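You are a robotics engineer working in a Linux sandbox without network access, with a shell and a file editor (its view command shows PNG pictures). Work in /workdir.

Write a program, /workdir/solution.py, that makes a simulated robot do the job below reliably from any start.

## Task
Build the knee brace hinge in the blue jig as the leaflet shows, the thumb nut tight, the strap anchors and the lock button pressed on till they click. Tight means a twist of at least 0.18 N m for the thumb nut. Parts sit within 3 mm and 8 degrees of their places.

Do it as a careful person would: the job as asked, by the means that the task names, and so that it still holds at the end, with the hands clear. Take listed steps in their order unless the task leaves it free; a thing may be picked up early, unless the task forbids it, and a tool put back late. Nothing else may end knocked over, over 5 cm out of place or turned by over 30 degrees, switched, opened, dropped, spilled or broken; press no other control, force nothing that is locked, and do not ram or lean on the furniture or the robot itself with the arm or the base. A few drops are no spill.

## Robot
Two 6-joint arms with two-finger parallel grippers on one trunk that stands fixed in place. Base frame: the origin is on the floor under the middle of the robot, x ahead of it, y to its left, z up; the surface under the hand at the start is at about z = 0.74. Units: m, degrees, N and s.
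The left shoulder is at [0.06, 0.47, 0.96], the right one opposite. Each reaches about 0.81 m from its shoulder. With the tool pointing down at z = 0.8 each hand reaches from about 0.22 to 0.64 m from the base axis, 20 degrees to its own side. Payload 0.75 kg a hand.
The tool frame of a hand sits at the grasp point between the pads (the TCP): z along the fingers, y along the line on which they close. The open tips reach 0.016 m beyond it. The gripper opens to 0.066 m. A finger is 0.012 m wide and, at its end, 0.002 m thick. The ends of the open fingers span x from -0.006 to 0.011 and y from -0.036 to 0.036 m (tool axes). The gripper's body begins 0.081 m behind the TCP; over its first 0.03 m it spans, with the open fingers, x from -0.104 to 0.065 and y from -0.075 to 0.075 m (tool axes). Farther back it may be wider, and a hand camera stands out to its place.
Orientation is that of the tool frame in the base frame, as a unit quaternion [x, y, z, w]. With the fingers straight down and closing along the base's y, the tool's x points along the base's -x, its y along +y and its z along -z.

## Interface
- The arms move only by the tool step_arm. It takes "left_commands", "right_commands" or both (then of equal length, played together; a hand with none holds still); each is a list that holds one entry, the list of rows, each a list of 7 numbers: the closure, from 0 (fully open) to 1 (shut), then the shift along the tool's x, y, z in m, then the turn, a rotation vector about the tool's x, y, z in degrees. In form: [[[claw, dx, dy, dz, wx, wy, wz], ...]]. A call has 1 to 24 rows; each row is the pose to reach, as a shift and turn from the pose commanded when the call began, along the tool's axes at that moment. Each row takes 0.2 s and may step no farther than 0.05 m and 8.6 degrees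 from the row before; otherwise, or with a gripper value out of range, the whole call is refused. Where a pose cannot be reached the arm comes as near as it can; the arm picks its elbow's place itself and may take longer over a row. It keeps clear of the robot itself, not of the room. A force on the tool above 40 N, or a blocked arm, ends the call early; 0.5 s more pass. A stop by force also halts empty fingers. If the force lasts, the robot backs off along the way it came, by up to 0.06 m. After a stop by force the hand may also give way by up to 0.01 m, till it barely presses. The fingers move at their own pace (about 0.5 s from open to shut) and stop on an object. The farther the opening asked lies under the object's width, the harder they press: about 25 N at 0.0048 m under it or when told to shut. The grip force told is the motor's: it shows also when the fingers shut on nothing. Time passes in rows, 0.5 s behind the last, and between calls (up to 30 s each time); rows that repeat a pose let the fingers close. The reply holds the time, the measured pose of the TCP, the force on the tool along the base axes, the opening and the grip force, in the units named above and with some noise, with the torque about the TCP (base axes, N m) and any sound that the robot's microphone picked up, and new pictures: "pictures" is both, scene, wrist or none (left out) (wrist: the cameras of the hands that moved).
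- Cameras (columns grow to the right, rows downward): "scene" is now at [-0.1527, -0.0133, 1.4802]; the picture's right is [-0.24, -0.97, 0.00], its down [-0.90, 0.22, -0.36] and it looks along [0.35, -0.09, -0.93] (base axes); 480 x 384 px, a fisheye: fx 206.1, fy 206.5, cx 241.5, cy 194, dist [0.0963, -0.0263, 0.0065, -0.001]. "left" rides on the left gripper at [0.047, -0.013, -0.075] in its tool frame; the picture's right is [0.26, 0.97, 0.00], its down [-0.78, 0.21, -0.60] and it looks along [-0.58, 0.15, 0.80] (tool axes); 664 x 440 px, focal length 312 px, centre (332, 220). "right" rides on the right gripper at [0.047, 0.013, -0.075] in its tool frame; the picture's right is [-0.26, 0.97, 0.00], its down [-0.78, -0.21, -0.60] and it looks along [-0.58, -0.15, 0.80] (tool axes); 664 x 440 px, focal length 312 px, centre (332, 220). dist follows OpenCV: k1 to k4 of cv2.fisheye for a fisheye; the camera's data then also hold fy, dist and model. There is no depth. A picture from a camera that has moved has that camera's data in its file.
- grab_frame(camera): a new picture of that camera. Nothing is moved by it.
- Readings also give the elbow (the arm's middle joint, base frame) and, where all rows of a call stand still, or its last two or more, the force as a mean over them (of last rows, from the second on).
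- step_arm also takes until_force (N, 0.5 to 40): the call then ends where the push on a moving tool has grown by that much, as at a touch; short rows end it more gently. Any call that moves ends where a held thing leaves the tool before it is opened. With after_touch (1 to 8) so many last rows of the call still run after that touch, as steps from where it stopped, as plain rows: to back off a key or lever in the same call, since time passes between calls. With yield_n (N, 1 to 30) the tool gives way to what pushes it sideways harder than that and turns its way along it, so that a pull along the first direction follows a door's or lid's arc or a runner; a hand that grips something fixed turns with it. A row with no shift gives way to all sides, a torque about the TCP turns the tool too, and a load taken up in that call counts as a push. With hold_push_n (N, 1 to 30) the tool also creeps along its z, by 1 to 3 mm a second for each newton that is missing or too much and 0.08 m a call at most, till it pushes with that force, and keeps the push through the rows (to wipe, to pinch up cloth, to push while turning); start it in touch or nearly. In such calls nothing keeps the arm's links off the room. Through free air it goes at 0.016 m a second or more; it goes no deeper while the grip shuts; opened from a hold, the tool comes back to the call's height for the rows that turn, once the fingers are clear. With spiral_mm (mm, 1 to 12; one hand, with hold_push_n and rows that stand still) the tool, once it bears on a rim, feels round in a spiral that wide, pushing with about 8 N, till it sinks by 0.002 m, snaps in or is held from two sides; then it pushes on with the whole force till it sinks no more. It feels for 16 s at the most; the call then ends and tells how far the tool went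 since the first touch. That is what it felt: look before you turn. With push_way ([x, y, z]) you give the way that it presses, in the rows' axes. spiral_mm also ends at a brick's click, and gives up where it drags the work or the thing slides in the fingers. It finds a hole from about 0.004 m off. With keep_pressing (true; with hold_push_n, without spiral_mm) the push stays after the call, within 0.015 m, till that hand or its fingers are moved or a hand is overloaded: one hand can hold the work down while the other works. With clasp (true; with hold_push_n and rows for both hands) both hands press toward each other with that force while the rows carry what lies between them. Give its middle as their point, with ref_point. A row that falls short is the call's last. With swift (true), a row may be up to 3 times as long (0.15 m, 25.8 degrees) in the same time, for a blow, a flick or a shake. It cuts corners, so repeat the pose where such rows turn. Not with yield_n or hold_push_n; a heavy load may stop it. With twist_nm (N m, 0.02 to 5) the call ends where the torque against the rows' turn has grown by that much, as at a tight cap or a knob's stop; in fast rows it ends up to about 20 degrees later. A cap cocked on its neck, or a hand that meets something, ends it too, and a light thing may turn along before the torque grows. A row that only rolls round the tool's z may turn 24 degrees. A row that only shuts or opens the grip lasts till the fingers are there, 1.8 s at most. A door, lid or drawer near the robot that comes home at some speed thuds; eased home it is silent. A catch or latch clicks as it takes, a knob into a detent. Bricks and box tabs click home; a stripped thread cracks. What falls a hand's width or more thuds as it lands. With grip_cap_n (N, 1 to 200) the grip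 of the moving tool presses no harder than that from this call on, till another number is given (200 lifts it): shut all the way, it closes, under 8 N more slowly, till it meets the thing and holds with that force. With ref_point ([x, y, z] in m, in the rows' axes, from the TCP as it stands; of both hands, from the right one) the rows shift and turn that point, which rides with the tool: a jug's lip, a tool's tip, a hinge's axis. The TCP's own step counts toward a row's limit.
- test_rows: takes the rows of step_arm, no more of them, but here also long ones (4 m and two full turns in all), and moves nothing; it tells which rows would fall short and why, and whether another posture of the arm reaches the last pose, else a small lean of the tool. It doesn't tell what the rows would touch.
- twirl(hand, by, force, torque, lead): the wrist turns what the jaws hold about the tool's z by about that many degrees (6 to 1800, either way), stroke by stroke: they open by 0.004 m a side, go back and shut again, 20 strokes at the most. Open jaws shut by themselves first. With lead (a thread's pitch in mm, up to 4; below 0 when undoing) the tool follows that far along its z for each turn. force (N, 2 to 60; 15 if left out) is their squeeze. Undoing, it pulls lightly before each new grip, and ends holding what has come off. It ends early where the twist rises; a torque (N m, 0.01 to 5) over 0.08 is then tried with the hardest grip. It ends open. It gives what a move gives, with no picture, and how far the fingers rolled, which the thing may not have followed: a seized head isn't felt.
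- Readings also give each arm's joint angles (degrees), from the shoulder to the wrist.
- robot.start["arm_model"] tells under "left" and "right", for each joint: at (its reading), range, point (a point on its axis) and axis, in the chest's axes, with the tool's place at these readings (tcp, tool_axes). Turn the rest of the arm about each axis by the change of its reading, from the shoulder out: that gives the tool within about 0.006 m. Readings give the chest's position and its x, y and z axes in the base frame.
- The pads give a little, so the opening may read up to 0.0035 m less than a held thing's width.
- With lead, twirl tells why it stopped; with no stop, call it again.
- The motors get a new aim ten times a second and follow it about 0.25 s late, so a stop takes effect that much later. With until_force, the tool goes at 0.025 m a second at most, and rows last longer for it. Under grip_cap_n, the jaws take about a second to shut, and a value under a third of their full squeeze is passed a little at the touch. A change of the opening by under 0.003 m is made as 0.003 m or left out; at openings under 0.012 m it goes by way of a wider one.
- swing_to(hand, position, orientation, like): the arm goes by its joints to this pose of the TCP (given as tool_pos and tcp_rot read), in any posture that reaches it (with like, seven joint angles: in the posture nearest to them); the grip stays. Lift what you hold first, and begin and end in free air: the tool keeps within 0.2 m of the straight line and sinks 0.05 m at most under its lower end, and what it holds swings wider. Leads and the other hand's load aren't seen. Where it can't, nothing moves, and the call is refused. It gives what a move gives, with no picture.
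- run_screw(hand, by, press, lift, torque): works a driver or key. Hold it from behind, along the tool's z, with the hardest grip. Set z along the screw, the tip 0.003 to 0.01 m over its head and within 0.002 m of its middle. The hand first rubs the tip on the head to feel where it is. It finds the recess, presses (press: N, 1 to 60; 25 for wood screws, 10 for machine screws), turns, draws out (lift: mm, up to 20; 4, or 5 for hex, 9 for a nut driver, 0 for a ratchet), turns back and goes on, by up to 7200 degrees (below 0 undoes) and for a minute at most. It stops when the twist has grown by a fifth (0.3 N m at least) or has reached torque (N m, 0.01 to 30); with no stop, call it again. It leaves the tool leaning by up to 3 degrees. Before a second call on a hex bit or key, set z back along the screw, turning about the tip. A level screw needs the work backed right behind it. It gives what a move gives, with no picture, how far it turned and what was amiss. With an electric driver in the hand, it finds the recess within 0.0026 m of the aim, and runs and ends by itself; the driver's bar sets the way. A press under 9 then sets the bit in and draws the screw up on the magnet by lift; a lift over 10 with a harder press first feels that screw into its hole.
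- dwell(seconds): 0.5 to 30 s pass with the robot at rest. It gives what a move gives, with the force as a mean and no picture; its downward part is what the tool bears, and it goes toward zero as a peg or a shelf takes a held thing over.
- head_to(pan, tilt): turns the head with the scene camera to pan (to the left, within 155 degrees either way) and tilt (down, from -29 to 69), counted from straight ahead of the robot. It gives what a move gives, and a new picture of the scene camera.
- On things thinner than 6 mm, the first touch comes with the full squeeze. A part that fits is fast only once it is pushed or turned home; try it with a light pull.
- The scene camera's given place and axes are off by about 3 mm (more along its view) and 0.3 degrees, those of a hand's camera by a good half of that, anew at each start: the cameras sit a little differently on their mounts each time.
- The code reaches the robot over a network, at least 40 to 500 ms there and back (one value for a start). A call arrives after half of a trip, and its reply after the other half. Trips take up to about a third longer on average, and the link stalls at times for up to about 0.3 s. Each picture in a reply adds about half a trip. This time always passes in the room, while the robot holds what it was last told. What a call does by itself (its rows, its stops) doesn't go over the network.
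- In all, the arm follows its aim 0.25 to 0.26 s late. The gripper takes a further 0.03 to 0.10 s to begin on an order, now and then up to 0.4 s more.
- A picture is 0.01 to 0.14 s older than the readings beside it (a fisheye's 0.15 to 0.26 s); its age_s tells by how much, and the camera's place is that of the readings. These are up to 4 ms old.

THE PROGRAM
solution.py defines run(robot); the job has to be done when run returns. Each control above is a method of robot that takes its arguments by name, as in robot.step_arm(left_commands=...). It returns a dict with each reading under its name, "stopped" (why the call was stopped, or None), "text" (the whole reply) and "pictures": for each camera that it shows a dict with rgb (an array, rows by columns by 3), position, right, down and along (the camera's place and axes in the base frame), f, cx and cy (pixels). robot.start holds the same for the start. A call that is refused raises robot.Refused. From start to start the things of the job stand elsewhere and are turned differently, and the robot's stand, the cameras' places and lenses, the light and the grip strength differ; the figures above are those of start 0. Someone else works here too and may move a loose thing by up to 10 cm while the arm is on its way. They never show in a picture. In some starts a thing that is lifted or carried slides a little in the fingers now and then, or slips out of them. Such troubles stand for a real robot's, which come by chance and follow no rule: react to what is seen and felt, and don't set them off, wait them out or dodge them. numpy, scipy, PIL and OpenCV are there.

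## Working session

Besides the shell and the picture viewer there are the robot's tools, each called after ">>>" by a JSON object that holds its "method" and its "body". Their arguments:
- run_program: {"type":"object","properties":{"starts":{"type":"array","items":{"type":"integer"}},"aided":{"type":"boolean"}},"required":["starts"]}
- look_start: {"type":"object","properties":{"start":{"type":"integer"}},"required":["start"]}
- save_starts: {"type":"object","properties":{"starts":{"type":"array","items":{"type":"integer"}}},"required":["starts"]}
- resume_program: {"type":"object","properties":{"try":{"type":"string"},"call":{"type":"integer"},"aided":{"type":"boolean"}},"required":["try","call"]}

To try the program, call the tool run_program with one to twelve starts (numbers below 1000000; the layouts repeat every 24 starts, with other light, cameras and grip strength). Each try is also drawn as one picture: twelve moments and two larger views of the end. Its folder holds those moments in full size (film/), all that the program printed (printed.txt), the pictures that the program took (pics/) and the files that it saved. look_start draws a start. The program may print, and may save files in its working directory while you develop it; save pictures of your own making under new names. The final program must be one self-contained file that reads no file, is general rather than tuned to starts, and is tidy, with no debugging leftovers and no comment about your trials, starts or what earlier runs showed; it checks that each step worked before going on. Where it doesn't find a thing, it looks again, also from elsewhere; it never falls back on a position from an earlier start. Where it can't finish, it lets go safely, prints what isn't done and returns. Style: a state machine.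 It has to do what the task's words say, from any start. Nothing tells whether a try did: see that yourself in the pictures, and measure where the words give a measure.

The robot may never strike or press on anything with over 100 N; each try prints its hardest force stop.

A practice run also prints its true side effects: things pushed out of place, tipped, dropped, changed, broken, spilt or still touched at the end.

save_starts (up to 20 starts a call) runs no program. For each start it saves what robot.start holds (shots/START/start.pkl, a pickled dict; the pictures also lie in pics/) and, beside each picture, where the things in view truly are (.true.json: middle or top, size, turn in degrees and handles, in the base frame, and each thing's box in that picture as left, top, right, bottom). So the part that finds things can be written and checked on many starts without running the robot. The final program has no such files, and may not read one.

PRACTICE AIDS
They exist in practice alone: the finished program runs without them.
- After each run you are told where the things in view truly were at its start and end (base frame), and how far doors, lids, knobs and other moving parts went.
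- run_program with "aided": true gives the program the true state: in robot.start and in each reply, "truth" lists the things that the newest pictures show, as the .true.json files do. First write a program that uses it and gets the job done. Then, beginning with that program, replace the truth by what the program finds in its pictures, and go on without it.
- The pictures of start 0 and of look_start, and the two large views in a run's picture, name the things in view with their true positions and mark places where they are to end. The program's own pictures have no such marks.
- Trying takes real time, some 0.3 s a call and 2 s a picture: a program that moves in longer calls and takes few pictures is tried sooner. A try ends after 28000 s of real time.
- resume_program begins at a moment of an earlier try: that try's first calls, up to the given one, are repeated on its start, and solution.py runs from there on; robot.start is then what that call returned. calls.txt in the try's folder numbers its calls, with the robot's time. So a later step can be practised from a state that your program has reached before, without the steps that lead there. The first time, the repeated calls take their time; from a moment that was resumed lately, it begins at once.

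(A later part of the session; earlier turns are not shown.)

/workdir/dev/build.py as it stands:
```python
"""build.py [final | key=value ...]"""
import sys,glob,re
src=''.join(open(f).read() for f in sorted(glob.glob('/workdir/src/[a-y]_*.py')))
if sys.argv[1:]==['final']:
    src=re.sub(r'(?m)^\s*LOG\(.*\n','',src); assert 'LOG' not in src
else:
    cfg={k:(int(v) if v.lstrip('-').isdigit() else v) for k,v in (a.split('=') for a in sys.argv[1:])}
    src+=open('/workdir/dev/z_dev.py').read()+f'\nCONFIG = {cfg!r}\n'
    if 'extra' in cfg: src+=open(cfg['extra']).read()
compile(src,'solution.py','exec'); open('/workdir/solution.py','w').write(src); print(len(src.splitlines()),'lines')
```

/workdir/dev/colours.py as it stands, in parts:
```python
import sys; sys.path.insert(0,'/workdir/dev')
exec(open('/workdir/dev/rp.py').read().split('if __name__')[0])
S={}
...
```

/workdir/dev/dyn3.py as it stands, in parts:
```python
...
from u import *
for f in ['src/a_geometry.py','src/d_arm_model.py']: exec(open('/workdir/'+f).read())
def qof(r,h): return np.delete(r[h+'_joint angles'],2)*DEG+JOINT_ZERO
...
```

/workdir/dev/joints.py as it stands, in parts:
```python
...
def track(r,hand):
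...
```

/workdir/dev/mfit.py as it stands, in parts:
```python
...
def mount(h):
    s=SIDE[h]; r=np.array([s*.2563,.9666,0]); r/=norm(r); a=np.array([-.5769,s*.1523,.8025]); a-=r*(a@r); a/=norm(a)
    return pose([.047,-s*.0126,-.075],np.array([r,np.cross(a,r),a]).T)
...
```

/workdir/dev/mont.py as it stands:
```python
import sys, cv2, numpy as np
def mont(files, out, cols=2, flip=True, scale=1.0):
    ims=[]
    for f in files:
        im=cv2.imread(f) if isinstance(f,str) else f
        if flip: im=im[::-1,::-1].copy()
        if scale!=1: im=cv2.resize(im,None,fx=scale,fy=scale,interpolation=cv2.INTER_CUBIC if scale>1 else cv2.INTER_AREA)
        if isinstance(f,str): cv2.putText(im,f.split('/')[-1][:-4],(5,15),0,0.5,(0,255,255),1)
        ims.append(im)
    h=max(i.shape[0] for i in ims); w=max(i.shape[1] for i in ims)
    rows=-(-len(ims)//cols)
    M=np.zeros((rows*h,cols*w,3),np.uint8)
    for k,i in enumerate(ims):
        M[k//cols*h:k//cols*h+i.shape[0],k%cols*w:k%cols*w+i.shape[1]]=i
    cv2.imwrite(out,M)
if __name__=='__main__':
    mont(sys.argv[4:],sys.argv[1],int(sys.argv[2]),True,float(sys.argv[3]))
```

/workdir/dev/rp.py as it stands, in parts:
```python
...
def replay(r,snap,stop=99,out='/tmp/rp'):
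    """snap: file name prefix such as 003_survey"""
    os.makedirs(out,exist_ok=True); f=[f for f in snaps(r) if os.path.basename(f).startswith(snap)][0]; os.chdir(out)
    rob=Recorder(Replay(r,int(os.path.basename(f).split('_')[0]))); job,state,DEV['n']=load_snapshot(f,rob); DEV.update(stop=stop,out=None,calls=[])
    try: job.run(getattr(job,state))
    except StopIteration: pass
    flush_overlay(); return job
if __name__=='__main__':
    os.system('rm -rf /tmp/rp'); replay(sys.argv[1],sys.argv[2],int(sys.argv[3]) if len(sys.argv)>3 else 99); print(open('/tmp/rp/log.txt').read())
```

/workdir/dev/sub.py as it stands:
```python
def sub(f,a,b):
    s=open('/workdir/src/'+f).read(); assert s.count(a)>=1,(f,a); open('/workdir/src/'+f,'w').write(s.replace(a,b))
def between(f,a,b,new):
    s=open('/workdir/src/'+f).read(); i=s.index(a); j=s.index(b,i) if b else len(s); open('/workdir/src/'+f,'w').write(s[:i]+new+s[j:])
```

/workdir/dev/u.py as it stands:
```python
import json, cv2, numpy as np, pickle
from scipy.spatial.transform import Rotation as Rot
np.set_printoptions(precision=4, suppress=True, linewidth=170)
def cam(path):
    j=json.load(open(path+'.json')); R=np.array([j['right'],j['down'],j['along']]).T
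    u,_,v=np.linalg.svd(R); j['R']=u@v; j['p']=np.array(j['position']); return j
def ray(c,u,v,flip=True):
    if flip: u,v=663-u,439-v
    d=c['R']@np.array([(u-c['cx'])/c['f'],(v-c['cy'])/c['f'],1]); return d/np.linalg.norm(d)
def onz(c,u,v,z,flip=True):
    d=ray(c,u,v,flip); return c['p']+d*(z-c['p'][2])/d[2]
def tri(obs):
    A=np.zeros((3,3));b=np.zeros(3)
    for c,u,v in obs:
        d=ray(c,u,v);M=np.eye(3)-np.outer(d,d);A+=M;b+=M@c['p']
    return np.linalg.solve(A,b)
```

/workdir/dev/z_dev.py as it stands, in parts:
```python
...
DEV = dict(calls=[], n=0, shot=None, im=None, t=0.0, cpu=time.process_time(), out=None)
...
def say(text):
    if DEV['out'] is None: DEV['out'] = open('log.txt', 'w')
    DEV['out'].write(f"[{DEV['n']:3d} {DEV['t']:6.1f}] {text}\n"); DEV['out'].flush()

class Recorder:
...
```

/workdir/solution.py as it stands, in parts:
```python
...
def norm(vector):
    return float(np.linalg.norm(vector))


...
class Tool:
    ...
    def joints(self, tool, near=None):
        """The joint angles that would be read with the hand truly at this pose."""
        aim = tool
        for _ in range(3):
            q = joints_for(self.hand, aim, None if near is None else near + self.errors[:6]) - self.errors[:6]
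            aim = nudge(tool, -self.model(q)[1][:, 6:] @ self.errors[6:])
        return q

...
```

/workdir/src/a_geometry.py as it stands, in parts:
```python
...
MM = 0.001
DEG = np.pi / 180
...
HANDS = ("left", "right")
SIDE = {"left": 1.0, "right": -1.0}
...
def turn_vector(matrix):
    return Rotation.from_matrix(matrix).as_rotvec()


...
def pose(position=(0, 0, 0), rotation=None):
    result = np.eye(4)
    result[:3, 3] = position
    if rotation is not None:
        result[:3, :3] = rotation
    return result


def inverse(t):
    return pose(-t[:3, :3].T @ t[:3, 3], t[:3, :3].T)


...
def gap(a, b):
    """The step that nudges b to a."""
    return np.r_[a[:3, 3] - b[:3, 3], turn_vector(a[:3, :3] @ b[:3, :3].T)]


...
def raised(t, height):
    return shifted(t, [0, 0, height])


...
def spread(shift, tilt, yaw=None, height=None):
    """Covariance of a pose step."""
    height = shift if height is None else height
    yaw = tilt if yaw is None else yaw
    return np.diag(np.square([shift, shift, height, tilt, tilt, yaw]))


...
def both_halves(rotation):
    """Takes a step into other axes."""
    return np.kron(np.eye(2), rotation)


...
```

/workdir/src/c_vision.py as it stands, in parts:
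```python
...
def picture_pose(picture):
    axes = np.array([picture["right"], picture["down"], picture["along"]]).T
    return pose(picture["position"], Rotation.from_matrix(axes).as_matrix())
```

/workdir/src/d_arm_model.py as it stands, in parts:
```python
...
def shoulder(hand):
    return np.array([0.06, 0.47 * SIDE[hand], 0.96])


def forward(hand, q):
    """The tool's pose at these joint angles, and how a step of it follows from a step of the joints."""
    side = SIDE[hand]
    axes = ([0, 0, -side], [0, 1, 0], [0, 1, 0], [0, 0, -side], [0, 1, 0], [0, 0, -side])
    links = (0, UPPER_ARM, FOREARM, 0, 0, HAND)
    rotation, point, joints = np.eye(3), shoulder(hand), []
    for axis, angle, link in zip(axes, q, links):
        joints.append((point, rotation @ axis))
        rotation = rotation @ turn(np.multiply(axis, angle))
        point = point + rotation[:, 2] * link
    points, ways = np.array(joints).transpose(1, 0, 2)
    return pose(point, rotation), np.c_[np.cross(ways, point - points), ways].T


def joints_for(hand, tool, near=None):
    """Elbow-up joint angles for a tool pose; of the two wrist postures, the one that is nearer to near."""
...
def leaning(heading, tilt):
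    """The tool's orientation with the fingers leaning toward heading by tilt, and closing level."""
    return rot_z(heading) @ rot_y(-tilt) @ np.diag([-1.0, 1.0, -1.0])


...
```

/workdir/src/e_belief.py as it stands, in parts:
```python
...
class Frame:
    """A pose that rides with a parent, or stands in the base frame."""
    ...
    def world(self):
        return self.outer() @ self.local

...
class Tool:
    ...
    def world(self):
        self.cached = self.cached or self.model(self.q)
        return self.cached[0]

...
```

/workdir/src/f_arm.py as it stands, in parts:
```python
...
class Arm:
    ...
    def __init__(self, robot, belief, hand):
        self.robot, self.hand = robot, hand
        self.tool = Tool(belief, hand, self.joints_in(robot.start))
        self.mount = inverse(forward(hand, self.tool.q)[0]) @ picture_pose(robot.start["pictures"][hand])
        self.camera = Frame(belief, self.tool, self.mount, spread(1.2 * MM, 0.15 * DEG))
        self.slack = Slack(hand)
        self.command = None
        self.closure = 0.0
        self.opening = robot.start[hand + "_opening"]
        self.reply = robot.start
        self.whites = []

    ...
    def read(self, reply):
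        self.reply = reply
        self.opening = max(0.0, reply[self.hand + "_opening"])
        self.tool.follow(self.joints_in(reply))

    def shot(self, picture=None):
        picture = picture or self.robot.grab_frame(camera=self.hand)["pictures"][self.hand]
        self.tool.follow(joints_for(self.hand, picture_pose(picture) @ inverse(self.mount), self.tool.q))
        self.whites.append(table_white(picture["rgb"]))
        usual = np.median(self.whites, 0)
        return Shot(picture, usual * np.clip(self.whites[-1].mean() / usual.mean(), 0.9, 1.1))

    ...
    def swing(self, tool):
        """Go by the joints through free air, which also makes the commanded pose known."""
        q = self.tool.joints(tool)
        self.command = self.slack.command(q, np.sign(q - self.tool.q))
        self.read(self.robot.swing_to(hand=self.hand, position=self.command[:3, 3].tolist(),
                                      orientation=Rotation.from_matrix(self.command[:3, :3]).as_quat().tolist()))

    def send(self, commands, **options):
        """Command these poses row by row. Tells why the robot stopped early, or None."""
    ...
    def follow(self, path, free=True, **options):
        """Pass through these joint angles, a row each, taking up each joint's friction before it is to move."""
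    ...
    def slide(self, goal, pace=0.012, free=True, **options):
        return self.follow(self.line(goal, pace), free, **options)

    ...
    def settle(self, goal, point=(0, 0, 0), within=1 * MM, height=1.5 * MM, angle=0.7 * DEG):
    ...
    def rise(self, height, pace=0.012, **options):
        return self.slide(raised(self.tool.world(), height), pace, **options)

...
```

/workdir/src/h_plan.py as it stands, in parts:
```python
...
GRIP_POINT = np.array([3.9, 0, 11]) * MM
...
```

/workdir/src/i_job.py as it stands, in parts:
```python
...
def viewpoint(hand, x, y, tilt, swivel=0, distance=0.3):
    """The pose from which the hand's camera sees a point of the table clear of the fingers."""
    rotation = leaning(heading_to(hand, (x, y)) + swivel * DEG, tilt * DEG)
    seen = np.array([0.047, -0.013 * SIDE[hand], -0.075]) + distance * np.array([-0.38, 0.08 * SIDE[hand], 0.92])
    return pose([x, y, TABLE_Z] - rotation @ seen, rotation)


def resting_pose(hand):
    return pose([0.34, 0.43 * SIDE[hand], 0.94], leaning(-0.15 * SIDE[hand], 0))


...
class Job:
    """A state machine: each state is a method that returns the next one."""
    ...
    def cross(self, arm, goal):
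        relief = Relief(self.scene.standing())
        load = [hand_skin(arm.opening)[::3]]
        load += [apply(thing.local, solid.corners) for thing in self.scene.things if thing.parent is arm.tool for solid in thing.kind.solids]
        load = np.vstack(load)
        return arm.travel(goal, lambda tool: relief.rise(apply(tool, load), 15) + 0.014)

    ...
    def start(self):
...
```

```bash
cd /workdir && cat > /tmp/z.py <<'E'
exec(open('/workdir/dev/rp.py').read().split("if __name__")[0])
old=Arm.shot
def shot(s,picture=None):
    a=s.tool.world().copy(); q=s.tool.q.copy(); r=old(s,picture)
    say(f'   SHOT {(gap(s.tool.world(),a)/([MM]*3+[DEG]*3)).round(1)} read {(gap(forward(s.hand,s.tool.q)[0],forward(s.hand,q)[0])/([MM]*3+[DEG]*3)).round(1)} dq {((s.tool.q-q)/DEG).round(2)} rest {(s.tool.errors[-6:]/([MM]*3+[DEG]*3)).round(1)}')
    return r
Arm.shot=shot
os.system('rm -rf /tmp/rp'); replay('014_start3','083_place')
print(open('/tmp/rp/log.txt').read())
E
python3 /tmp/z.py | grep "SHOT\|entry\|hover" | cut -c1-220
```

```text
[ 86  147.6]    SHOT [ 1.4  0.3  0.6 -0.1 -0.1  0.1] read [ 1.4  0.3  0.6 -0.1 -0.1  0.1] dq [-0.06  0.17 -0.41  0.05  0.13 -0.32] rest [-0. -0.  0. -0.  0.  0.]
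[ 92  156.5]    SHOT [ 1.1  0.2  0.6 -0.1 -0.1  0.1] read [ 1.1  0.2  0.6 -0.1 -0.1  0.1] dq [-0.05  0.14 -0.37  0.1   0.1  -0.41] rest [-0.1  0.   0.   0.  -0.  -0. ]
[ 92  156.5]   hover: miss [ 1.3 -0.1  1.9] [-0.   0.4 -0.3] F [-2. -1. -0.] open 49.3
[ 96  161.0]    SHOT [ 1.5  0.3  0.9 -0.1 -0.1 -0. ] read [ 1.4  0.3  0.8 -0.1 -0.1 -0. ] dq [-0.03  0.25 -0.64  0.16  0.33 -0.41] rest [-0.1 -0.1  0.1  0.1 -0.  -0. ]
[ 96  161.0]   hover: miss [1.7 0.4 1.2] [-0.1 -0.2 -0. ] F [-2. -2. -1.] open 49.3
[102  168.3]    SHOT [ 1.2 -0.   0.8 -0.  -0.  -0. ] read [ 1.1 -0.   0.8 -0.  -0.  -0. ] dq [-0.07  0.11 -0.39  0.18  0.16 -0.34] rest [-0.1 -0.2  0.1  0.1 -0.   0. ]
[102  168.3]   hover: miss [ 2.3 -0.4  3.3] [-0.1 -0.1 -0.6] F [ 1.  2. -1.] open 49.3
[103  170.7]   entry: miss [3.8 0.9 4.3] [-0.1 -0.4 -0.3] F [-3. -4.  3.] open 49.3
[104  170.7]    SHOT [ 1.5  0.3  0.8  0.  -0.1 -0. ] read [ 1.5  0.3  0.7  0.  -0.1 -0. ] dq [-0.07  0.19 -0.51  0.14  0.14 -0.26] rest [ 0.  -0.  -0.   0.1 -0.   0. ]
[104  170.7]   entry: miss [5.2 1.  5.2] [ 0.  -0.6 -0.3] F [-3. -4.  3.] open 49.3
[109  176.9]    SHOT [ 1.5  0.7  1.  -0.1 -0.1  0.1] read [ 1.4  0.7  0.9 -0.1 -0.1  0.1] dq [-0.03  0.22 -0.6   0.16  0.2  -0.48] rest [-0.  -0.1 -0.   0.1 -0.   0. ]
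[109  176.9]   hover: miss [1.  0.4 0.3] [-0.4 -0.1  0.3] F [ 4.  3. -1.] open 49.3
[116  185.6]    SHOT [ 1.4  0.4  0.6 -0.1 -0.1 -0. ] read [ 1.3  0.4  0.6 -0.1 -0.1 -0. ] dq [-0.02  0.28 -0.64  0.16  0.31 -0.37] rest [-0.1 -0.1  0.1  0.1 -0.   0. ]
[116  185.6]   hover: miss [1.7 0.9 1.6] [-0.1 -0.4  0.2] F [ 2.  3. -1.] open 49.3
[119  188.8]    SHOT [ 1.2  0.4  0.7 -0.1 -0.   0.1] read [ 1.2  0.4  0.6 -0.1 -0.   0.1] dq [-0.04  0.2  -0.54  0.23  0.21 -0.48] rest [-0.1 -0.1  0.1  0.1 -0.   0. ]
[119  188.8]   hover: miss [0.9 0.2 1.7] [-0.1  0.  -0.2] F [-3. -3.  2.] open 49.0
[120  191.0]   entry: miss [0.9 0.3 2.9] [-0.3  0.1 -0.2] F [-8. -7.  5.] open 49.3
[121  191.0]    SHOT [ 1.2  0.1  0.7 -0.2 -0.1 -0.1] read [ 1.2  0.1  0.7 -0.2 -0.1 -0.1] dq [-0.02  0.22 -0.54  0.05  0.34 -0.26] rest [-0.1 -0.2  0.1  0.1  0.   0. ]
[121  191.0]   entry: miss [2.1 0.4 3.7] [-0.4 -0.2 -0.2] F [-8. -7.  5.] open 49.3
[128  199.8]    SHOT [ 1.4  0.2  0.8 -0.2 -0.  -0. ] read [ 1.3  0.2  0.7 -0.2  0.  -0. ] dq [-0.03  0.27 -0.7   0.29  0.45 -0.6 ] rest [-0.1 -0.1  0.1  0.1 -0.   0. ]
[128  199.8]   hover: miss [1.6 0.4 0.1] [-0.3 -0.  -0.2] F [ 0.  0. -1.] open 49.0
[134  207.1]    SHOT [ 0.8  0.2  0.8 -0.2 -0.1 -0.1] read [ 0.7  0.2  0.8 -0.2 -0.1 -0.1] dq [ 0.02  0.16 -0.46  0.08  0.37 -0.28] rest [-0.  -0.1  0.   0.1 -0.   0. ]
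[134  207.1]   hover: miss [1.  0.3 0.5] [-0.4 -0.2 -0.1] F [-1. -1. -0.] open 49.0
[141  215.7]    SHOT [ 1.7  0.1  0.8 -0.1 -0.2 -0.1] read [ 1.6  0.   0.8 -0.1 -0.1 -0.1] dq [-0.05  0.25 -0.61  0.05  0.3  -0.32] rest [-0.1 -0.1 -0.   0.1 -0.   0. ]
[141  215.7]   hover: miss [2.3 0.6 2.4] [ 0.  -0.2 -0.3] F [ 2.  3. -1.] open 49.0
[142  218.0]   entry: miss [3.8 0.7 4.7] [ 0.2 -0.3 -0.2] F [-4. -4.  2.] open 49.0
[143  218.0]    SHOT [ 1.6  0.6  0.6 -0.1 -0.1 -0. ] read [ 1.6  0.6  0.5 -0.1 -0.1 -0. ] dq [-0.02  0.34 -0.77  0.19  0.34 -0.43] rest [-0.1 -0.1  0.   0.1 -0.   0. ]
[143  218.0]   entry: miss [5.3 1.2 5.3] [ 0.2 -0.6 -0.2] F [-4. -4.  2.] open 49.0
[147  222.5]    SHOT [ 1.3 -0.1  0.4 -0.1 -0.  -0.2] read [ 1.2 -0.1  0.4 -0.1 -0.  -0.2] dq [-0.04  0.26 -0.61  0.18  0.4  -0.29] rest [-0.1 -0.2 -0.   0.1 -0.  -0. ]
[147  222.5]   hover: miss [1.6 0.1 1.2] [-0.1  0.3 -0.4] F [ 1.  1. -1.] open 49.0
[154  231.3]    SHOT [ 1.6  0.2  0.7 -0.1 -0.1  0. ] read [ 1.5  0.2  0.7 -0.1 -0.1  0. ] dq [-0.05  0.24 -0.57  0.04  0.23 -0.33] rest [-0.1 -0.   0.2  0.1 -0.   0. ]
[154  231.3]   hover: miss [ 1.5 -0.   2.6] [-0.1  0.2 -0.5] F [-0. -1.  0.] open 49.0
[160  238.6]    SHOT [ 1.6  0.5  0.7 -0.1 -0.1  0. ] read [ 1.5  0.5  0.7 -0.1 -0.1  0. ] dq [-0.05  0.26 -0.64  0.21  0.24 -0.43] rest [-0.1 -0.   0.   0.   0.   0. ]
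[160  238.6]   hover: miss [ 1.4 -0.2  1.2] [ 0.1  0.1 -0.3] F [-1. -2. -1.] open 49.0
[161  240.8]   entry: miss [3.4 0.9 4.7] [ 0.1 -0.2 -0.3] F [-4. -4.  4.] open 49.0
[162  240.8]    SHOT [ 1.2  0.3  0.5 -0.1 -0.1  0. ] read [ 1.2  0.2  0.5 -0.1 -0.1  0. ] dq [-0.03  0.21 -0.47  0.05  0.19 -0.26] rest [-0.1 -0.1  0.1  0.   0.   0. ]
[162  240.8]   entry: miss [4.7 1.3 5.3] [ 0.1 -0.4 -0.2] F [-4. -4.  4.] open 49.0
```

```bash
cd /workdir && cat > /tmp/z.py <<'E'
exec(open('/workdir/dev/lib.py').read())
np.set_printoptions(precision=2,floatmode='fixed',sign=' ',suppress=True)
for r in ('014_start3','014_start0','014_start1','014_start4'):
  C=pickle.load(open(glob.glob(f'/workdir/runs/{r}*')[0]+'/calls.pkl','rb'))
  last={}; D={h:[] for h in HANDS}
  for n,name,kw,rep in C:
    if name=='grab_frame':
        h=kw['camera']; D[h].append((n,last[h],picture_pose(rep['pictures'][h])))
        pic=rep['pictures'][h]
    else:
        for h in HANDS: last[h]=pose(rep[h+'_tool_pos'],Rotation.from_quat(rep[h+'_tcp_rot']).as_matrix())
  for h in HANDS:
    A=np.vstack([np.c_[T[:3,:3],np.eye(3)] for n,T,P in D[h]]); b=np.concatenate([P[:3,3]-T[:3,3] for n,T,P in D[h]])
    x=np.linalg.lstsq(A,b,rcond=None)[0]; x0=np.linalg.lstsq(A[:,:3],b,rcond=None)[0]
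    print(r,h,len(D[h]),'mount',x[:3]/MM,'world',x[3:]/MM,'rms',(A@x-b).std()/MM,'| tool only',x0/MM,(A[:,:3]@x0-b).std()/MM)
    M0=Rotation.from_matrix([T[:3,:3].T@P[:3,:3] for n,T,P in D[h]]).mean().as_matrix()
    b=np.concatenate([turn_vector(P[:3,:3]@(T[:3,:3]@M0).T) for n,T,P in D[h]]); x=np.linalg.lstsq(A,b,rcond=None)[0]
    print('      rot',x/DEG,(A@x-b).std()/DEG,b.std()/DEG)
print(pic, last)
E
python3 /tmp/z.py
```

```text
014_start3 left 18 mount [ 47.08 -12.47 -75.25] world [ 0.29 -0.86 -0.96] rms 0.17093104724212024 | tool only [ 47.19 -13.28 -74.26] 0.2529060862448257
      rot [-0.08  0.19 -0.05 -0.06 -0.19 -0.08] 0.03433234599423228 0.04310904961852976
014_start3 right 21 mount [ 47.23  12.12 -75.21] world [-0.12  1.27  1.90] rms 0.1735811798314734 | tool only [ 46.07  13.32 -76.74] 0.2548372434488225
      rot [-0.22  0.21 -0.16 -0.07 -0.23 -0.26] 0.054720670021528584 0.06236520758227205
014_start0 left 28 mount [ 47.00 -12.38 -75.51] world [-0.90  0.05 -1.07] rms 0.17368747453404323 | tool only [ 48.20 -12.72 -75.04] 0.29608674019962095
      rot [ 0.13  0.01  0.07  0.07 -0.04  0.14] 0.04930437186821148 0.056282957398115556
014_start0 right 16 mount [ 47.22  12.71 -75.30] world [ 0.51 -0.58  1.57] rms 0.149335079852307 | tool only [ 46.24  11.99 -76.45] 0.3332089755551442
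      rot [ 0.07  0.07  0.09  0.04 -0.06  0.12] 0.042575329880001754 0.04866537125871846
014_start1 left 31 mount [ 46.90 -12.22 -75.57] world [ 0.06 -1.04 -1.17] rms 0.16826186302060261 | tool only [ 47.17 -13.24 -74.44] 0.23602060455029608
      rot [ 0.05  0.08 -0.01  0.04 -0.09  0.01] 0.04381933677969812 0.04727004544538145
014_start1 right 20 mount [ 47.25  12.49 -75.56] world [ 0.21  0.72  1.49] rms 0.1628577972497093 | tool only [ 46.53  13.29 -76.75] 0.2816812660546183
      rot [-0.00 -0.00  0.04 -0.02  0.00  0.03] 0.044930350263039695 0.045335306341903706
014_start4 left 22 mount [ 47.16 -12.62 -75.33] world [-0.80 -0.05 -0.89] rms 0.1507782813545448 | tool only [ 48.11 -12.80 -74.68] 0.21023191614743167
      rot [ 0.03  0.07  0.20 -0.04 -0.08  0.20] 0.0458026223175881 0.047903753406436704
014_start4 right 25 mount [ 47.12  12.60 -75.32] world [ 0.65 -0.30  1.65] rms 0.15072358689955584 | tool only [ 45.74  12.25 -76.26] 0.3524190195773467
      rot [-0.12  0.09 -0.11 -0.04 -0.10 -0.16] 0.051511043791242404 0.05647051657326781
{'position': array([ 0.51, -0.07,  0.82]), 'right': array([ 0.22,  0.97,  0.14]), 'down': array([ 0.15, -0.18,  0.97]), 'along': array([ 0.96, -0.19, -0.18]), 'f': 312.5, 'cx': 332.0, 'cy': 220.0, 'age_s': 0.023} {'left': array([[-0.98,  0.21,  0.01,  0.34],
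       [ 0.21,  0.98,  0.02,  0.43],
       [-0.01,  0.02, -1.00,  0.94],
       [ 0.00,  0.00,  0.00,  1.00]]), 'right': array([[-0.73,  0.03,  0.69,  0.60],
       [-0.00,  1.00, -0.04, -0.09],
       [-0.69, -0.03, -0.73,  0.80],
       [ 0.00,  0.00,  0.00,  1.00]])}
```

```bash
cd /workdir && cat > /tmp/z.py <<'E'
exec(open('/workdir/dev/joints.py').read().split("if __name__")[0])
np.set_printoptions(precision=2,floatmode='fixed',sign=' ',suppress=True)
prev=None
for o in track('014_start3','right'):
    if 97<=o['n']<=140 and len(o['rows'])==3:
        t=np.array(o['kw']['right_commands'][0])
        print(o['n'],'rows mm',[round(norm(r[1:4])/MM,1) for r in t],'deg',[round(norm(r[4:]),2) for r in t],'dcmd',(o['rows'][-1]-prev)/DEG,'dq',(o['q']-o['qp'])/DEG)
    prev=o['rows'][-1]
E
python3 /tmp/z.py; grep -n "^def \|^    def " runs/015_start0/solution.py 2>/dev/null | tail -5; tail -50 solution.py
```

```text
97 rows mm [5.7, 6.7, 6.7] deg [0.35, 0.5, 0.5] dcmd [ 0.63  0.27 -0.18  0.17  0.69  0.09] dq [-0.02  0.00 -0.46  0.21  0.77 -0.10]
98 rows mm [2.4, 2.1, 2.1] deg [0.32, 0.28, 0.28] dcmd [ 0.03 -0.27  0.21 -0.25 -0.05  0.34] dq [ 0.00 -0.02  0.00  0.13  0.10 -0.25]
99 rows mm [1.2, 0.4, 0.4] deg [0.2, 0.2, 0.2] dcmd [ 0.01 -0.00 -0.02  0.12  0.12 -0.24] dq [ 0.01  0.01 -0.06  0.04  0.05 -0.04]
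100 rows mm [1.0, 0.3, 0.3] deg [0.1, 0.0, 0.0] dcmd [ 0.02  0.00 -0.05  0.03  0.04 -0.03] dq [ 0.22  0.01 -0.03 -0.02  0.11  0.06]
101 rows mm [5.3, 6.0, 6.0] deg [0.54, 0.6, 0.6] dcmd [-0.50  0.02 -0.03 -0.02  0.11  0.04] dq [-0.22  0.05 -0.10  0.10 -0.13 -0.00]
105 rows mm [16.7, 24.6, 24.6] deg [0.84, 0.83, 0.83] dcmd [-0.10 -2.49  0.26  1.15  0.75 -2.28] dq [-0.11 -0.61 -0.42  1.09  0.60 -1.52]
107 rows mm [3.3, 3.5, 3.5] deg [0.29, 0.35, 0.35] dcmd [-0.27 -0.09  0.05 -0.00  0.13 -0.41] dq [ 0.01 -0.10  0.22  0.03  0.17 -0.04]
108 rows mm [1.8, 0.8, 0.8] deg [0.22, 0.16, 0.16] dcmd [ 0.01 -0.07  0.05  0.00 -0.14 -0.05] dq [ 0.01 -0.23  0.28 -0.33 -0.32  0.00]
110 rows mm [1.1, 0.2, 0.2] deg [0.07, 0.6, 0.6] dcmd [-0.02 -0.01  0.04  0.12 -0.10  0.50] dq [-0.02 -0.04  0.11 -0.23 -0.01  0.41]
111 rows mm [6.8, 6.7, 6.7] deg [0.77, 0.7, 0.7] dcmd [ 0.01  0.79 -0.24 -0.38 -0.19 -0.11] dq [ 0.01 -0.06 -0.04 -0.15 -0.34  0.09]
112 rows mm [1.4, 1.3, 1.3] deg [0.18, 0.19, 0.19] dcmd [ 0.01 -0.06 -0.06 -0.13  0.20  0.06] dq [ 0.00 -0.01  0.00  0.01  0.01 -0.01]
113 rows mm [0.7, 0.0, 0.0] deg [0.2, 0.0, 0.0] dcmd [ 0.00  0.00  0.00  0.00  0.00  0.00] dq [ 0.01  0.00 -0.03  0.02  0.02 -0.02]
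114 rows mm [0.9, 0.1, 0.1] deg [0.2, 0.02, 0.02] dcmd [ 0.01 -0.00 -0.02  0.01  0.04 -0.02] dq [-0.00 -0.03  0.07 -0.03 -0.02  0.04]
115 rows mm [0.7, 0.1, 0.1] deg [0.2, 0.02, 0.02] dcmd [ 0.01 -0.01  0.01  0.01 -0.01  0.00] dq [-0.01 -0.02  0.03 -0.01 -0.02  0.01]
117 rows mm [7.3, 5.5, 5.5] deg [0.53, 0.39, 0.39] dcmd [-0.03 -0.71  0.28  0.53  0.04 -0.34] dq [ 0.03  0.06 -0.12  0.76  0.64 -0.39]
118 rows mm [13.6, 13.1, 13.1] deg [1.05, 0.71, 0.71] dcmd [-0.27  1.67 -0.89 -0.25 -0.12  0.03] dq [ 0.00  0.01 -0.21 -0.16 -0.03  0.06]
122 rows mm [16.6, 24.5, 24.5] deg [0.47, 0.43, 0.43] dcmd [ 0.02 -2.62  0.39  1.27  1.39 -2.27] dq [-0.01 -0.41 -0.16  0.62  0.33 -1.23]
124 rows mm [9.2, 9.7, 9.7] deg [1.08, 1.13, 1.13] dcmd [ 0.57  1.05 -0.65 -0.14  0.16 -0.40] dq [ 0.05 -0.04 -0.03  0.16 -0.18  0.12]
125 rows mm [2.9, 3.5, 3.5] deg [0.48, 0.58, 0.58] dcmd [-0.29 -0.03 -0.06  0.17  0.18  0.11] dq [ 0.04  0.03 -0.03 -0.00  0.03  0.03]
126 rows mm [1.2, 0.4, 0.4] deg [0.25, 0.02, 0.02] dcmd [ 0.04  0.04 -0.06  0.02  0.07  0.00] dq [-0.00 -0.03  0.05 -0.08  0.12  0.14]
127 rows mm [0.3, 0.3, 0.3] deg [0.14, 0.09, 0.09] dcmd [ 0.00 -0.04  0.09 -0.10  0.01  0.17] dq [-0.01 -0.05  0.10 -0.04 -0.04  0.05]
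129 rows mm [8.6, 8.0, 8.0] deg [0.65, 0.84, 0.84] dcmd [-0.34 -1.13  0.90 -0.08 -0.69  0.23] dq [-0.22 -0.08  0.23 -0.03 -0.35 -0.02]
130 rows mm [8.7, 9.6, 9.6] deg [0.76, 0.84, 0.84] dcmd [ 0.50  0.99 -0.57  0.02  0.06 -0.21] dq [-0.03 -0.04  0.04 -0.25 -0.37  0.04]
131 rows mm [1.5, 0.4, 0.4] deg [0.22, 0.13, 0.13] dcmd [ 0.03 -0.02 -0.00  0.03  0.15  0.03] dq [ 0.01 -0.00  0.00 -0.00  0.01  0.01]
132 rows mm [1.5, 0.2, 0.2] deg [0.31, 0.02, 0.02] dcmd [ 0.02  0.01 -0.01 -0.01  0.04  0.02] dq [ 0.01 -0.03  0.03 -0.01 -0.00  0.01]
133 rows mm [1.6, 0.2, 0.2] deg [0.31, 0.02, 0.02] dcmd [ 0.01 -0.03  0.02 -0.01  0.02  0.00] dq [ 0.22  0.04 -0.11  0.04  0.53 -0.03]
135 rows mm [9.8, 9.2, 9.2] deg [0.64, 0.46, 0.46] dcmd [-0.53 -0.97  0.55  0.14 -0.21 -0.30] dq [ 0.07 -0.06  0.15  0.08  0.13 -0.01]
136 rows mm [7.2, 7.1, 7.1] deg [0.52, 0.38, 0.38] dcmd [ 0.05  0.94 -0.51 -0.25  0.06  0.24] dq [ 0.00  0.05 -0.21  0.12  0.15 -0.06]
137 rows mm [0.5, 0.8, 0.8] deg [0.3, 0.33, 0.33] dcmd [ 0.01  0.05 -0.20  0.11  0.43 -0.06] dq [-0.04 -0.13  0.05  0.03  0.15  0.22]
138 rows mm [3.3, 3.7, 3.7] deg [0.22, 0.37, 0.37] dcmd [ 0.28 -0.12  0.05  0.03 -0.12  0.22] dq [-0.00 -0.01 -0.11 -0.01 -0.25 -0.17]
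139 rows mm [0.9, 0.9, 0.9] deg [0.15, 0.26, 0.26] dcmd [ 0.00  0.00 -0.12 -0.02  0.30 -0.17] dq [-0.02 -0.03  0.02  0.25 -0.03 -0.05]
140 rows mm [2.6, 3.2, 3.2] deg [0.36, 0.4, 0.4] dcmd [-0.32 -0.03  0.02  0.25 -0.07 -0.06] dq [-0.07  0.01 -0.04  0.04 -0.02 -0.09]
1577:def flush_overlay():
1580:def LOG(text, shot=None, arm=None, thing=None, fit=None, job=None, state=None, goal=None, point=None):
1603:def run(robot):
1619:def run(robot):
1622:    def byq(dq):
    if shot is not None:
        os.makedirs('ov', exist_ok=True)
        if shot is not DEV['shot']:
            flush_overlay(); DEV.update(shot=shot, imn=DEV['n'], im=np.clip(shot.image[..., ::-1] * 215, 0, 255).astype(np.uint8).copy())
        if DEV['im'] is not None:
            th = [(thing.kind.solids, fit.place)] + [(s, inverse(arm.camera.local) @ p) for s, p in arm.fingers()] + [([prism('table', oblong(3000, 3000), 900, 910, False)], np.eye(4))]
            e = Sketch(shot, th).edges(5); col = (0, 200, 0) if thing.name in ('jig', 'tray') else (0, 0, 255)
            for p in shot.project(apply(fit.place, e.point)): cv2.circle(DEV['im'], tuple(np.rint(p * 16).astype(int).tolist()), 8, col, -1, cv2.LINE_AA, 4)
        place, cov = thing.belief.expect(arm.camera, thing); Rw = arm.camera.world()[:3, :3]
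        text += f" d {(both_halves(Rw) @ gap(fit.place, place) / ([MM] * 3 + [DEG] * 3)).round(1)} s {thing.belief.surprise(arm.camera, thing, fit):.0f}"
    say(text)

def run(robot):
    robot = Recorder(robot); DEV.update(CONFIG)
    try:
        if DEV.get('snap'):
            job, state, DEV['n'] = load_snapshot(DEV['snap'], robot); state = getattr(job, DEV.get('state', state))
        else:
            job = Job(robot); state = job.start
        job.run(state)
    except StopIteration: pass
    except Exception:
        say(traceback.format_exc()); print(traceback.format_exc()[-600:])
    flush_overlay(); pickle.dump(DEV['calls'], open('calls.pkl', 'wb'))
    print('placed', len(job.placed), 't', DEV['t'], 'calls', DEV['n'], 'cpu', round(time.process_time() - DEV['cpu']))

CONFIG = {'extra': '/tmp/x1.py'}

def run(robot):
    pan=robot.start['head pan, tilt'][0]; robot=Recorder(robot); job=Job(robot); arm=job.arms['right']; job.arms['left'].swing(resting_pose('left'))
    T=pose([.585,-.0,.90],leaning(40*DEG,42*DEG)); arm.swing(T)
    def byq(dq):
        q=joints_for('right',arm.command); arm.send([forward('right',q+np.array(dq)*DEG)[0]])
    if abs(pan+13.9)<.1:
        for s in (.08,.2,.4,.9):
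            byq([0,0,0,0,-5,0]); byq([0,0,0,0,1,0])
            for k in range(12): byq([0,0,0,0,s,0])
            byq([0,0,0,0,4-12*s,0])
    elif abs(pan-5.8)<.1:
        for s in (.5,1,2,4):
            arm.send([raised(arm.command,.03)]); arm.send([raised(arm.command,-.03)])
            for k in range(12): arm.send([raised(arm.command,-s*MM)])
            arm.send([raised(arm.command,12*s*MM)])
    else:
        for s in (1,3,10):
            for k in range(12):
                c=arm.command; q=joints_for('right',c); arm.send([forward('right',q+np.array([0,0,0,0,s/3.5,0])*DEG)[0],c])
        for s in (1,4):
            for k in range(10): byq([0,0,0,0,0,s])
    pickle.dump(DEV['calls'], open('calls.pkl', 'wb'))
```

```bash
cd /workdir
cat > /tmp/e.py <<'E'
import sys; sys.path.insert(0,'/workdir/dev')
from sub import *
sub('f_arm.py','''        self.mount = inverse(forward(hand, self.tool.q)[0]) @ picture_pose(robot.start["pictures"][hand])
        self.camera = Frame(belief, self.tool, self.mount, spread(1.2 * MM, 0.15 * DEG))''','''        self.camera = Frame(belief, self.tool, camera_mount(hand), spread(1.2 * MM, 0.15 * DEG))''')
sub('f_arm.py','''        self.tool.follow(joints_for(self.hand, picture_pose(picture) @ inverse(self.mount), self.tool.q))
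''','')
sub('d_arm_model.py','''def forward(hand, q):''','''def camera_mount(hand):
    side = SIDE[hand]
    right, along = np.array([0.2563 * side, 0.9666, 0]), np.array([-0.5769, 0.1523 * side, 0.8025])
    axes = Rotation.from_matrix(np.c_[right, np.cross(along, right), along]).as_matrix()
    return pose([0.0471, -0.0125 * side, -0.0753], axes)


def forward(hand, q):''')
sub('i_job.py','''seen = np.array([0.047, -0.013 * SIDE[hand], -0.075]) + distance''','''seen = camera_mount(hand)[:3, 3] + distance''')
E
python3 /tmp/e.py; grep -n "\.mount" src/*.py dev/*.py
cat > /tmp/x1.py <<'E'

def run(robot):
    pan=robot.start['head pan, tilt'][0]; robot=Recorder(robot); job=Job(robot); arm=job.arms['right']; job.arms['left'].swing(resting_pose('left'))
    k=0 if abs(pan+13.9)<.1 else 1 if abs(pan-5.8)<.1 else 2
    G=[pose([.585,-.0,.83],leaning(40*DEG,42*DEG)),pose([.59,-.09,.82],leaning(0*DEG,43*DEG)),pose([.59,-.125,.83],leaning(90*DEG,27*DEG))][k]
    arm.swing(raised(G,.06))
    def rel(T0): 
        way=G[:2,3]-shoulder('right')[:2]; way/=norm(way); R=np.array([[*way,0],[-way[1],way[0],0],[0,0,1]])
        return (both_halves(R)@gap(arm.tool.world(),T0)/([MM]*3+[DEG]*3)).round(1)
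    for i in range(7):
        arm.slide(raised(G,.04)); arm.slide(raised(G,.02)); a=rel(raised(G,.02)); T0=arm.tool.world().copy()
        down=(T0[:3,:3].T@[0,0,-1.]).round(3).tolist()
        arm.send([arm.command]*1,hold_push_n=3,push_way=down); b=rel(T0); T1=arm.tool.world().copy()
        arm.send([arm.command]*2,hold_push_n=3,push_way=down); c=rel(T1)
        say(f"creep: slide {a} creep1 {b} creep2 {c} F {arm.reply['right_force']}")
        arm.swing(raised(G,.06))
    for i in range(8):
        arm.slide(raised(G,.04)); n=DEV['n']; ok=arm.settle(raised(G,.02),GRIP_POINT,within=.5*MM,angle=.4*DEG); a=rel(raised(G,.02)); n=DEV['n']-n; T0=arm.tool.world().copy()
        arm.rise(-.009,.005,free=False)
        say(f"settle {ok} {n}: {a} then {rel(T0)}")
    for i in range(6):
        arm.slide(raised(G,.04)); out=[]
        for h in (.02,.016,.012,.008,.004,0):
            arm.slide(raised(G,h),.01); out.append(rel(raised(G,h))[:3])
        say("steps "+' '.join(map(str,out)))
    pickle.dump(DEV['calls'], open('calls.pkl', 'wb'))
E
python3 dev/build.py extra=/tmp/x1.py
```

```text
1648 lines
```

>>> {"method": "run_program", "body": {"starts": [0,1,2]}}

```text
start 0: the program ran to its end; ended at 186 s after 139 calls; force stops 0; side effects: none; picture: runs/016_start0/film.png
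truly, at the start (base frame, m): round knee pad middle [0.657, 0.335, 0.745], turned -87.0 degrees; hinge hub middle [0.684, 0.426, 0.763], turned -90.0 degrees; long thigh bar middle [0.455, 0.146, 0.764], turned -93.0 degrees; nylon washer middle [0.388, -0.019, 0.759], turned -93.0 degrees; short calf bar middle [0.4, 0.157, 0.76], turned -93.0 degrees; nylon washer middle [0.442, -0.082, 0.759], turned -93.0 degrees; angle plate middle [0.41, -0.201, 0.762], turned -93.0 degrees; green stop pin middle [0.385, -0.08, 0.765], turned -93.0 degrees; red stop pin middle [0.383, -0.122, 0.765], turned -93.0 degrees; padded cuff middle [0.406, 0.33, 0.753], turned -112.0 degrees; padded cuff middle [0.417, 0.427, 0.753], turned -110.0 degrees; padded cuff middle [0.462, -0.322, 0.753], turned -86.0 degrees; padded cuff middle [0.509, -0.473, 0.753], turned -72.0 degrees; thumb nut middle [0.656, -0.278, 0.752], turned -113.0 degrees; lock button middle [0.771, -0.35, 0.747], turned -117.0 degrees; strap anchor middle [0.57, 0.363, 0.747], turned -79.0 degrees
truly, at the end (base frame, m): round knee pad middle [0.657, 0.335, 0.745], turned -87.0 degrees; hinge hub middle [0.684, 0.426, 0.763], turned -90.0 degrees; long thigh bar middle [0.455, 0.146, 0.764], turned -93.0 degrees; nylon washer middle [0.388, -0.019, 0.759], turned -93.0 degrees; short calf bar middle [0.4, 0.157, 0.76], turned -93.0 degrees; nylon washer middle [0.442, -0.082, 0.759], turned -93.0 degrees; angle plate middle [0.41, -0.201, 0.762], turned -93.0 degrees; green stop pin middle [0.385, -0.08, 0.765], turned -93.0 degrees; red stop pin middle [0.383, -0.122, 0.765], turned -93.0 degrees; padded cuff middle [0.406, 0.33, 0.753], turned -112.0 degrees; padded cuff middle [0.417, 0.427, 0.753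], turned -110.0 degrees; padded cuff middle [0.462, -0.322, 0.753], turned -86.0 degrees; padded cuff middle [0.509, -0.473, 0.753], turned -72.0 degrees; strap anchor middle [0.57, 0.363, 0.747], turned -79.0 degrees; strap anchor middle [0.579, 0.451, 0.747], turned -55.0 degrees; hinge parts board middle [0.42, 0.009, 0.752], turned -93.0 degrees

start 1: the program ran to its end; ended at 157 s after 119 calls; force stops 0; side effects: none; picture: runs/016_start1/film.png
truly, at the start (base frame, m): round knee pad middle [0.74, 0.311, 0.745], turned -93.0 degrees; hinge hub middle [0.752, 0.439, 0.763], turned -98.0 degrees; nylon washer middle [0.436, -0.013, 0.759], turned -91.0 degrees; long thigh bar middle [0.439, 0.156, 0.764], turned -91.0 degrees; nylon washer middle [0.379, -0.012, 0.759], turned -91.0 degrees; short calf bar middle [0.384, 0.165, 0.76], turned -91.0 degrees; nylon washer middle [0.435, -0.073, 0.759], turned -91.0 degrees; angle plate middle [0.408, -0.193, 0.762], turned -91.0 degrees; green stop pin middle [0.378, -0.073, 0.765], turned -91.0 degrees; red stop pin middle [0.377, -0.115, 0.765], turned -91.0 degrees; padded cuff middle [0.441, 0.34, 0.753], turned -92.0 degrees; padded cuff middle [0.46, 0.477, 0.753], turned -93.0 degrees; padded cuff middle [0.431, -0.287, 0.753], turned -93.0 degrees; padded cuff middle [0.448, -0.414, 0.753], turned -83.0 degrees; thumb nut middle [0.658, -0.316, 0.752], turned -128.0 degrees; strap anchor middle [0.582, 0.363, 0.747], turned -102.0 degrees
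truly, at the end (base frame, m): round knee pad middle [0.74, 0.311, 0.745], turned -93.0 degrees; hinge hub middle [0.752, 0.439, 0.763], turned -98.0 degrees; nylon washer middle [0.436, -0.013, 0.759], turned -91.0 degrees; long thigh bar middle [0.439, 0.156, 0.764], turned -91.0 degrees; nylon washer middle [0.379, -0.012, 0.759], turned -91.0 degrees; short calf bar middle [0.384, 0.165, 0.76], turned -91.0 degrees; nylon washer middle [0.435, -0.073, 0.759], turned -91.0 degrees; angle plate middle [0.408, -0.193, 0.762], turned -91.0 degrees; green stop pin middle [0.378, -0.073, 0.765], turned -91.0 degrees; red stop pin middle [0.377, -0.115, 0.765], turned -91.0 degrees; padded cuff middle [0.441, 0.34, 0.753], turned -92.0 degrees; padded cuff middle [0.46, 0.477, 0.753], turned -93.0 degrees; padded cuff middle [0.431, -0.287, 0.753], turned -93.0 degrees; padded cuff middle [0.448, -0.414, 0.753], turned -83.0 degrees; strap anchor middle [0.582, 0.363, 0.747], turned -102.0 degrees; strap anchor middle [0.471, 0.408, 0.747], turned -85.0 degrees

start 2: the program ran to its end; ended at 196 s after 123 calls; force stops 0; side effects: none; picture: runs/016_start2/film.png
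truly, at the start (base frame, m): round knee pad middle [0.661, 0.317, 0.745], turned -116.0 degrees; hinge hub middle [0.765, 0.428, 0.763], turned -77.0 degrees; nylon washer middle [0.466, -0.029, 0.759], turned -91.0 degrees; long thigh bar middle [0.469, 0.14, 0.764], turned -91.0 degrees; nylon washer middle [0.409, -0.027, 0.759], turned -91.0 degrees; short calf bar middle [0.414, 0.15, 0.76], turned -91.0 degrees; nylon washer middle [0.465, -0.088, 0.759], turned -91.0 degrees; angle plate middle [0.437, -0.208, 0.762], turned -91.0 degrees; green stop pin middle [0.408, -0.088, 0.765], turned -91.0 degrees; red stop pin middle [0.407, -0.13, 0.765], turned -91.0 degrees; padded cuff middle [0.434, 0.323, 0.753], turned -103.0 degrees; padded cuff middle [0.431, 0.448, 0.753], turned -59.0 degrees; padded cuff middle [0.459, -0.313, 0.753], turned -93.0 degrees; padded cuff middle [0.429, -0.433, 0.753], turned -66.0 degrees; thumb nut middle [0.694, -0.278, 0.752], turned -73.0 degrees; lock button middle [0.769, -0.41, 0.747], turned -92.0 degrees
truly, at the end (base frame, m): round knee pad middle [0.661, 0.317, 0.745], turned -116.0 degrees; hinge hub middle [0.765, 0.428, 0.763], turned -77.0 degrees; nylon washer middle [0.466, -0.029, 0.759], turned -91.0 degrees; long thigh bar middle [0.469, 0.14, 0.764], turned -91.0 degrees; nylon washer middle [0.409, -0.027, 0.759], turned -91.0 degrees; short calf bar middle [0.414, 0.15, 0.76], turned -91.0 degrees; nylon washer middle [0.465, -0.088, 0.759], turned -91.0 degrees; angle plate middle [0.437, -0.208, 0.762], turned -91.0 degrees; padded cuff middle [0.434, 0.323, 0.753], turned -103.0 degrees; padded cuff middle [0.431, 0.448, 0.753], turned -59.0 degrees; padded cuff middle [0.459, -0.313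, 0.753], turned -93.0 degrees; padded cuff middle [0.429, -0.433, 0.753], turned -66.0 degrees; thumb nut middle [0.694, -0.278, 0.752], turned -73.0 degrees; strap anchor middle [0.547, 0.322, 0.747], turned -96.0 degrees; strap anchor middle [0.543, 0.427, 0.747], turned -97.0 degrees; strap anchor middle [0.557, -0.303, 0.747], turned -127.0 degrees
```

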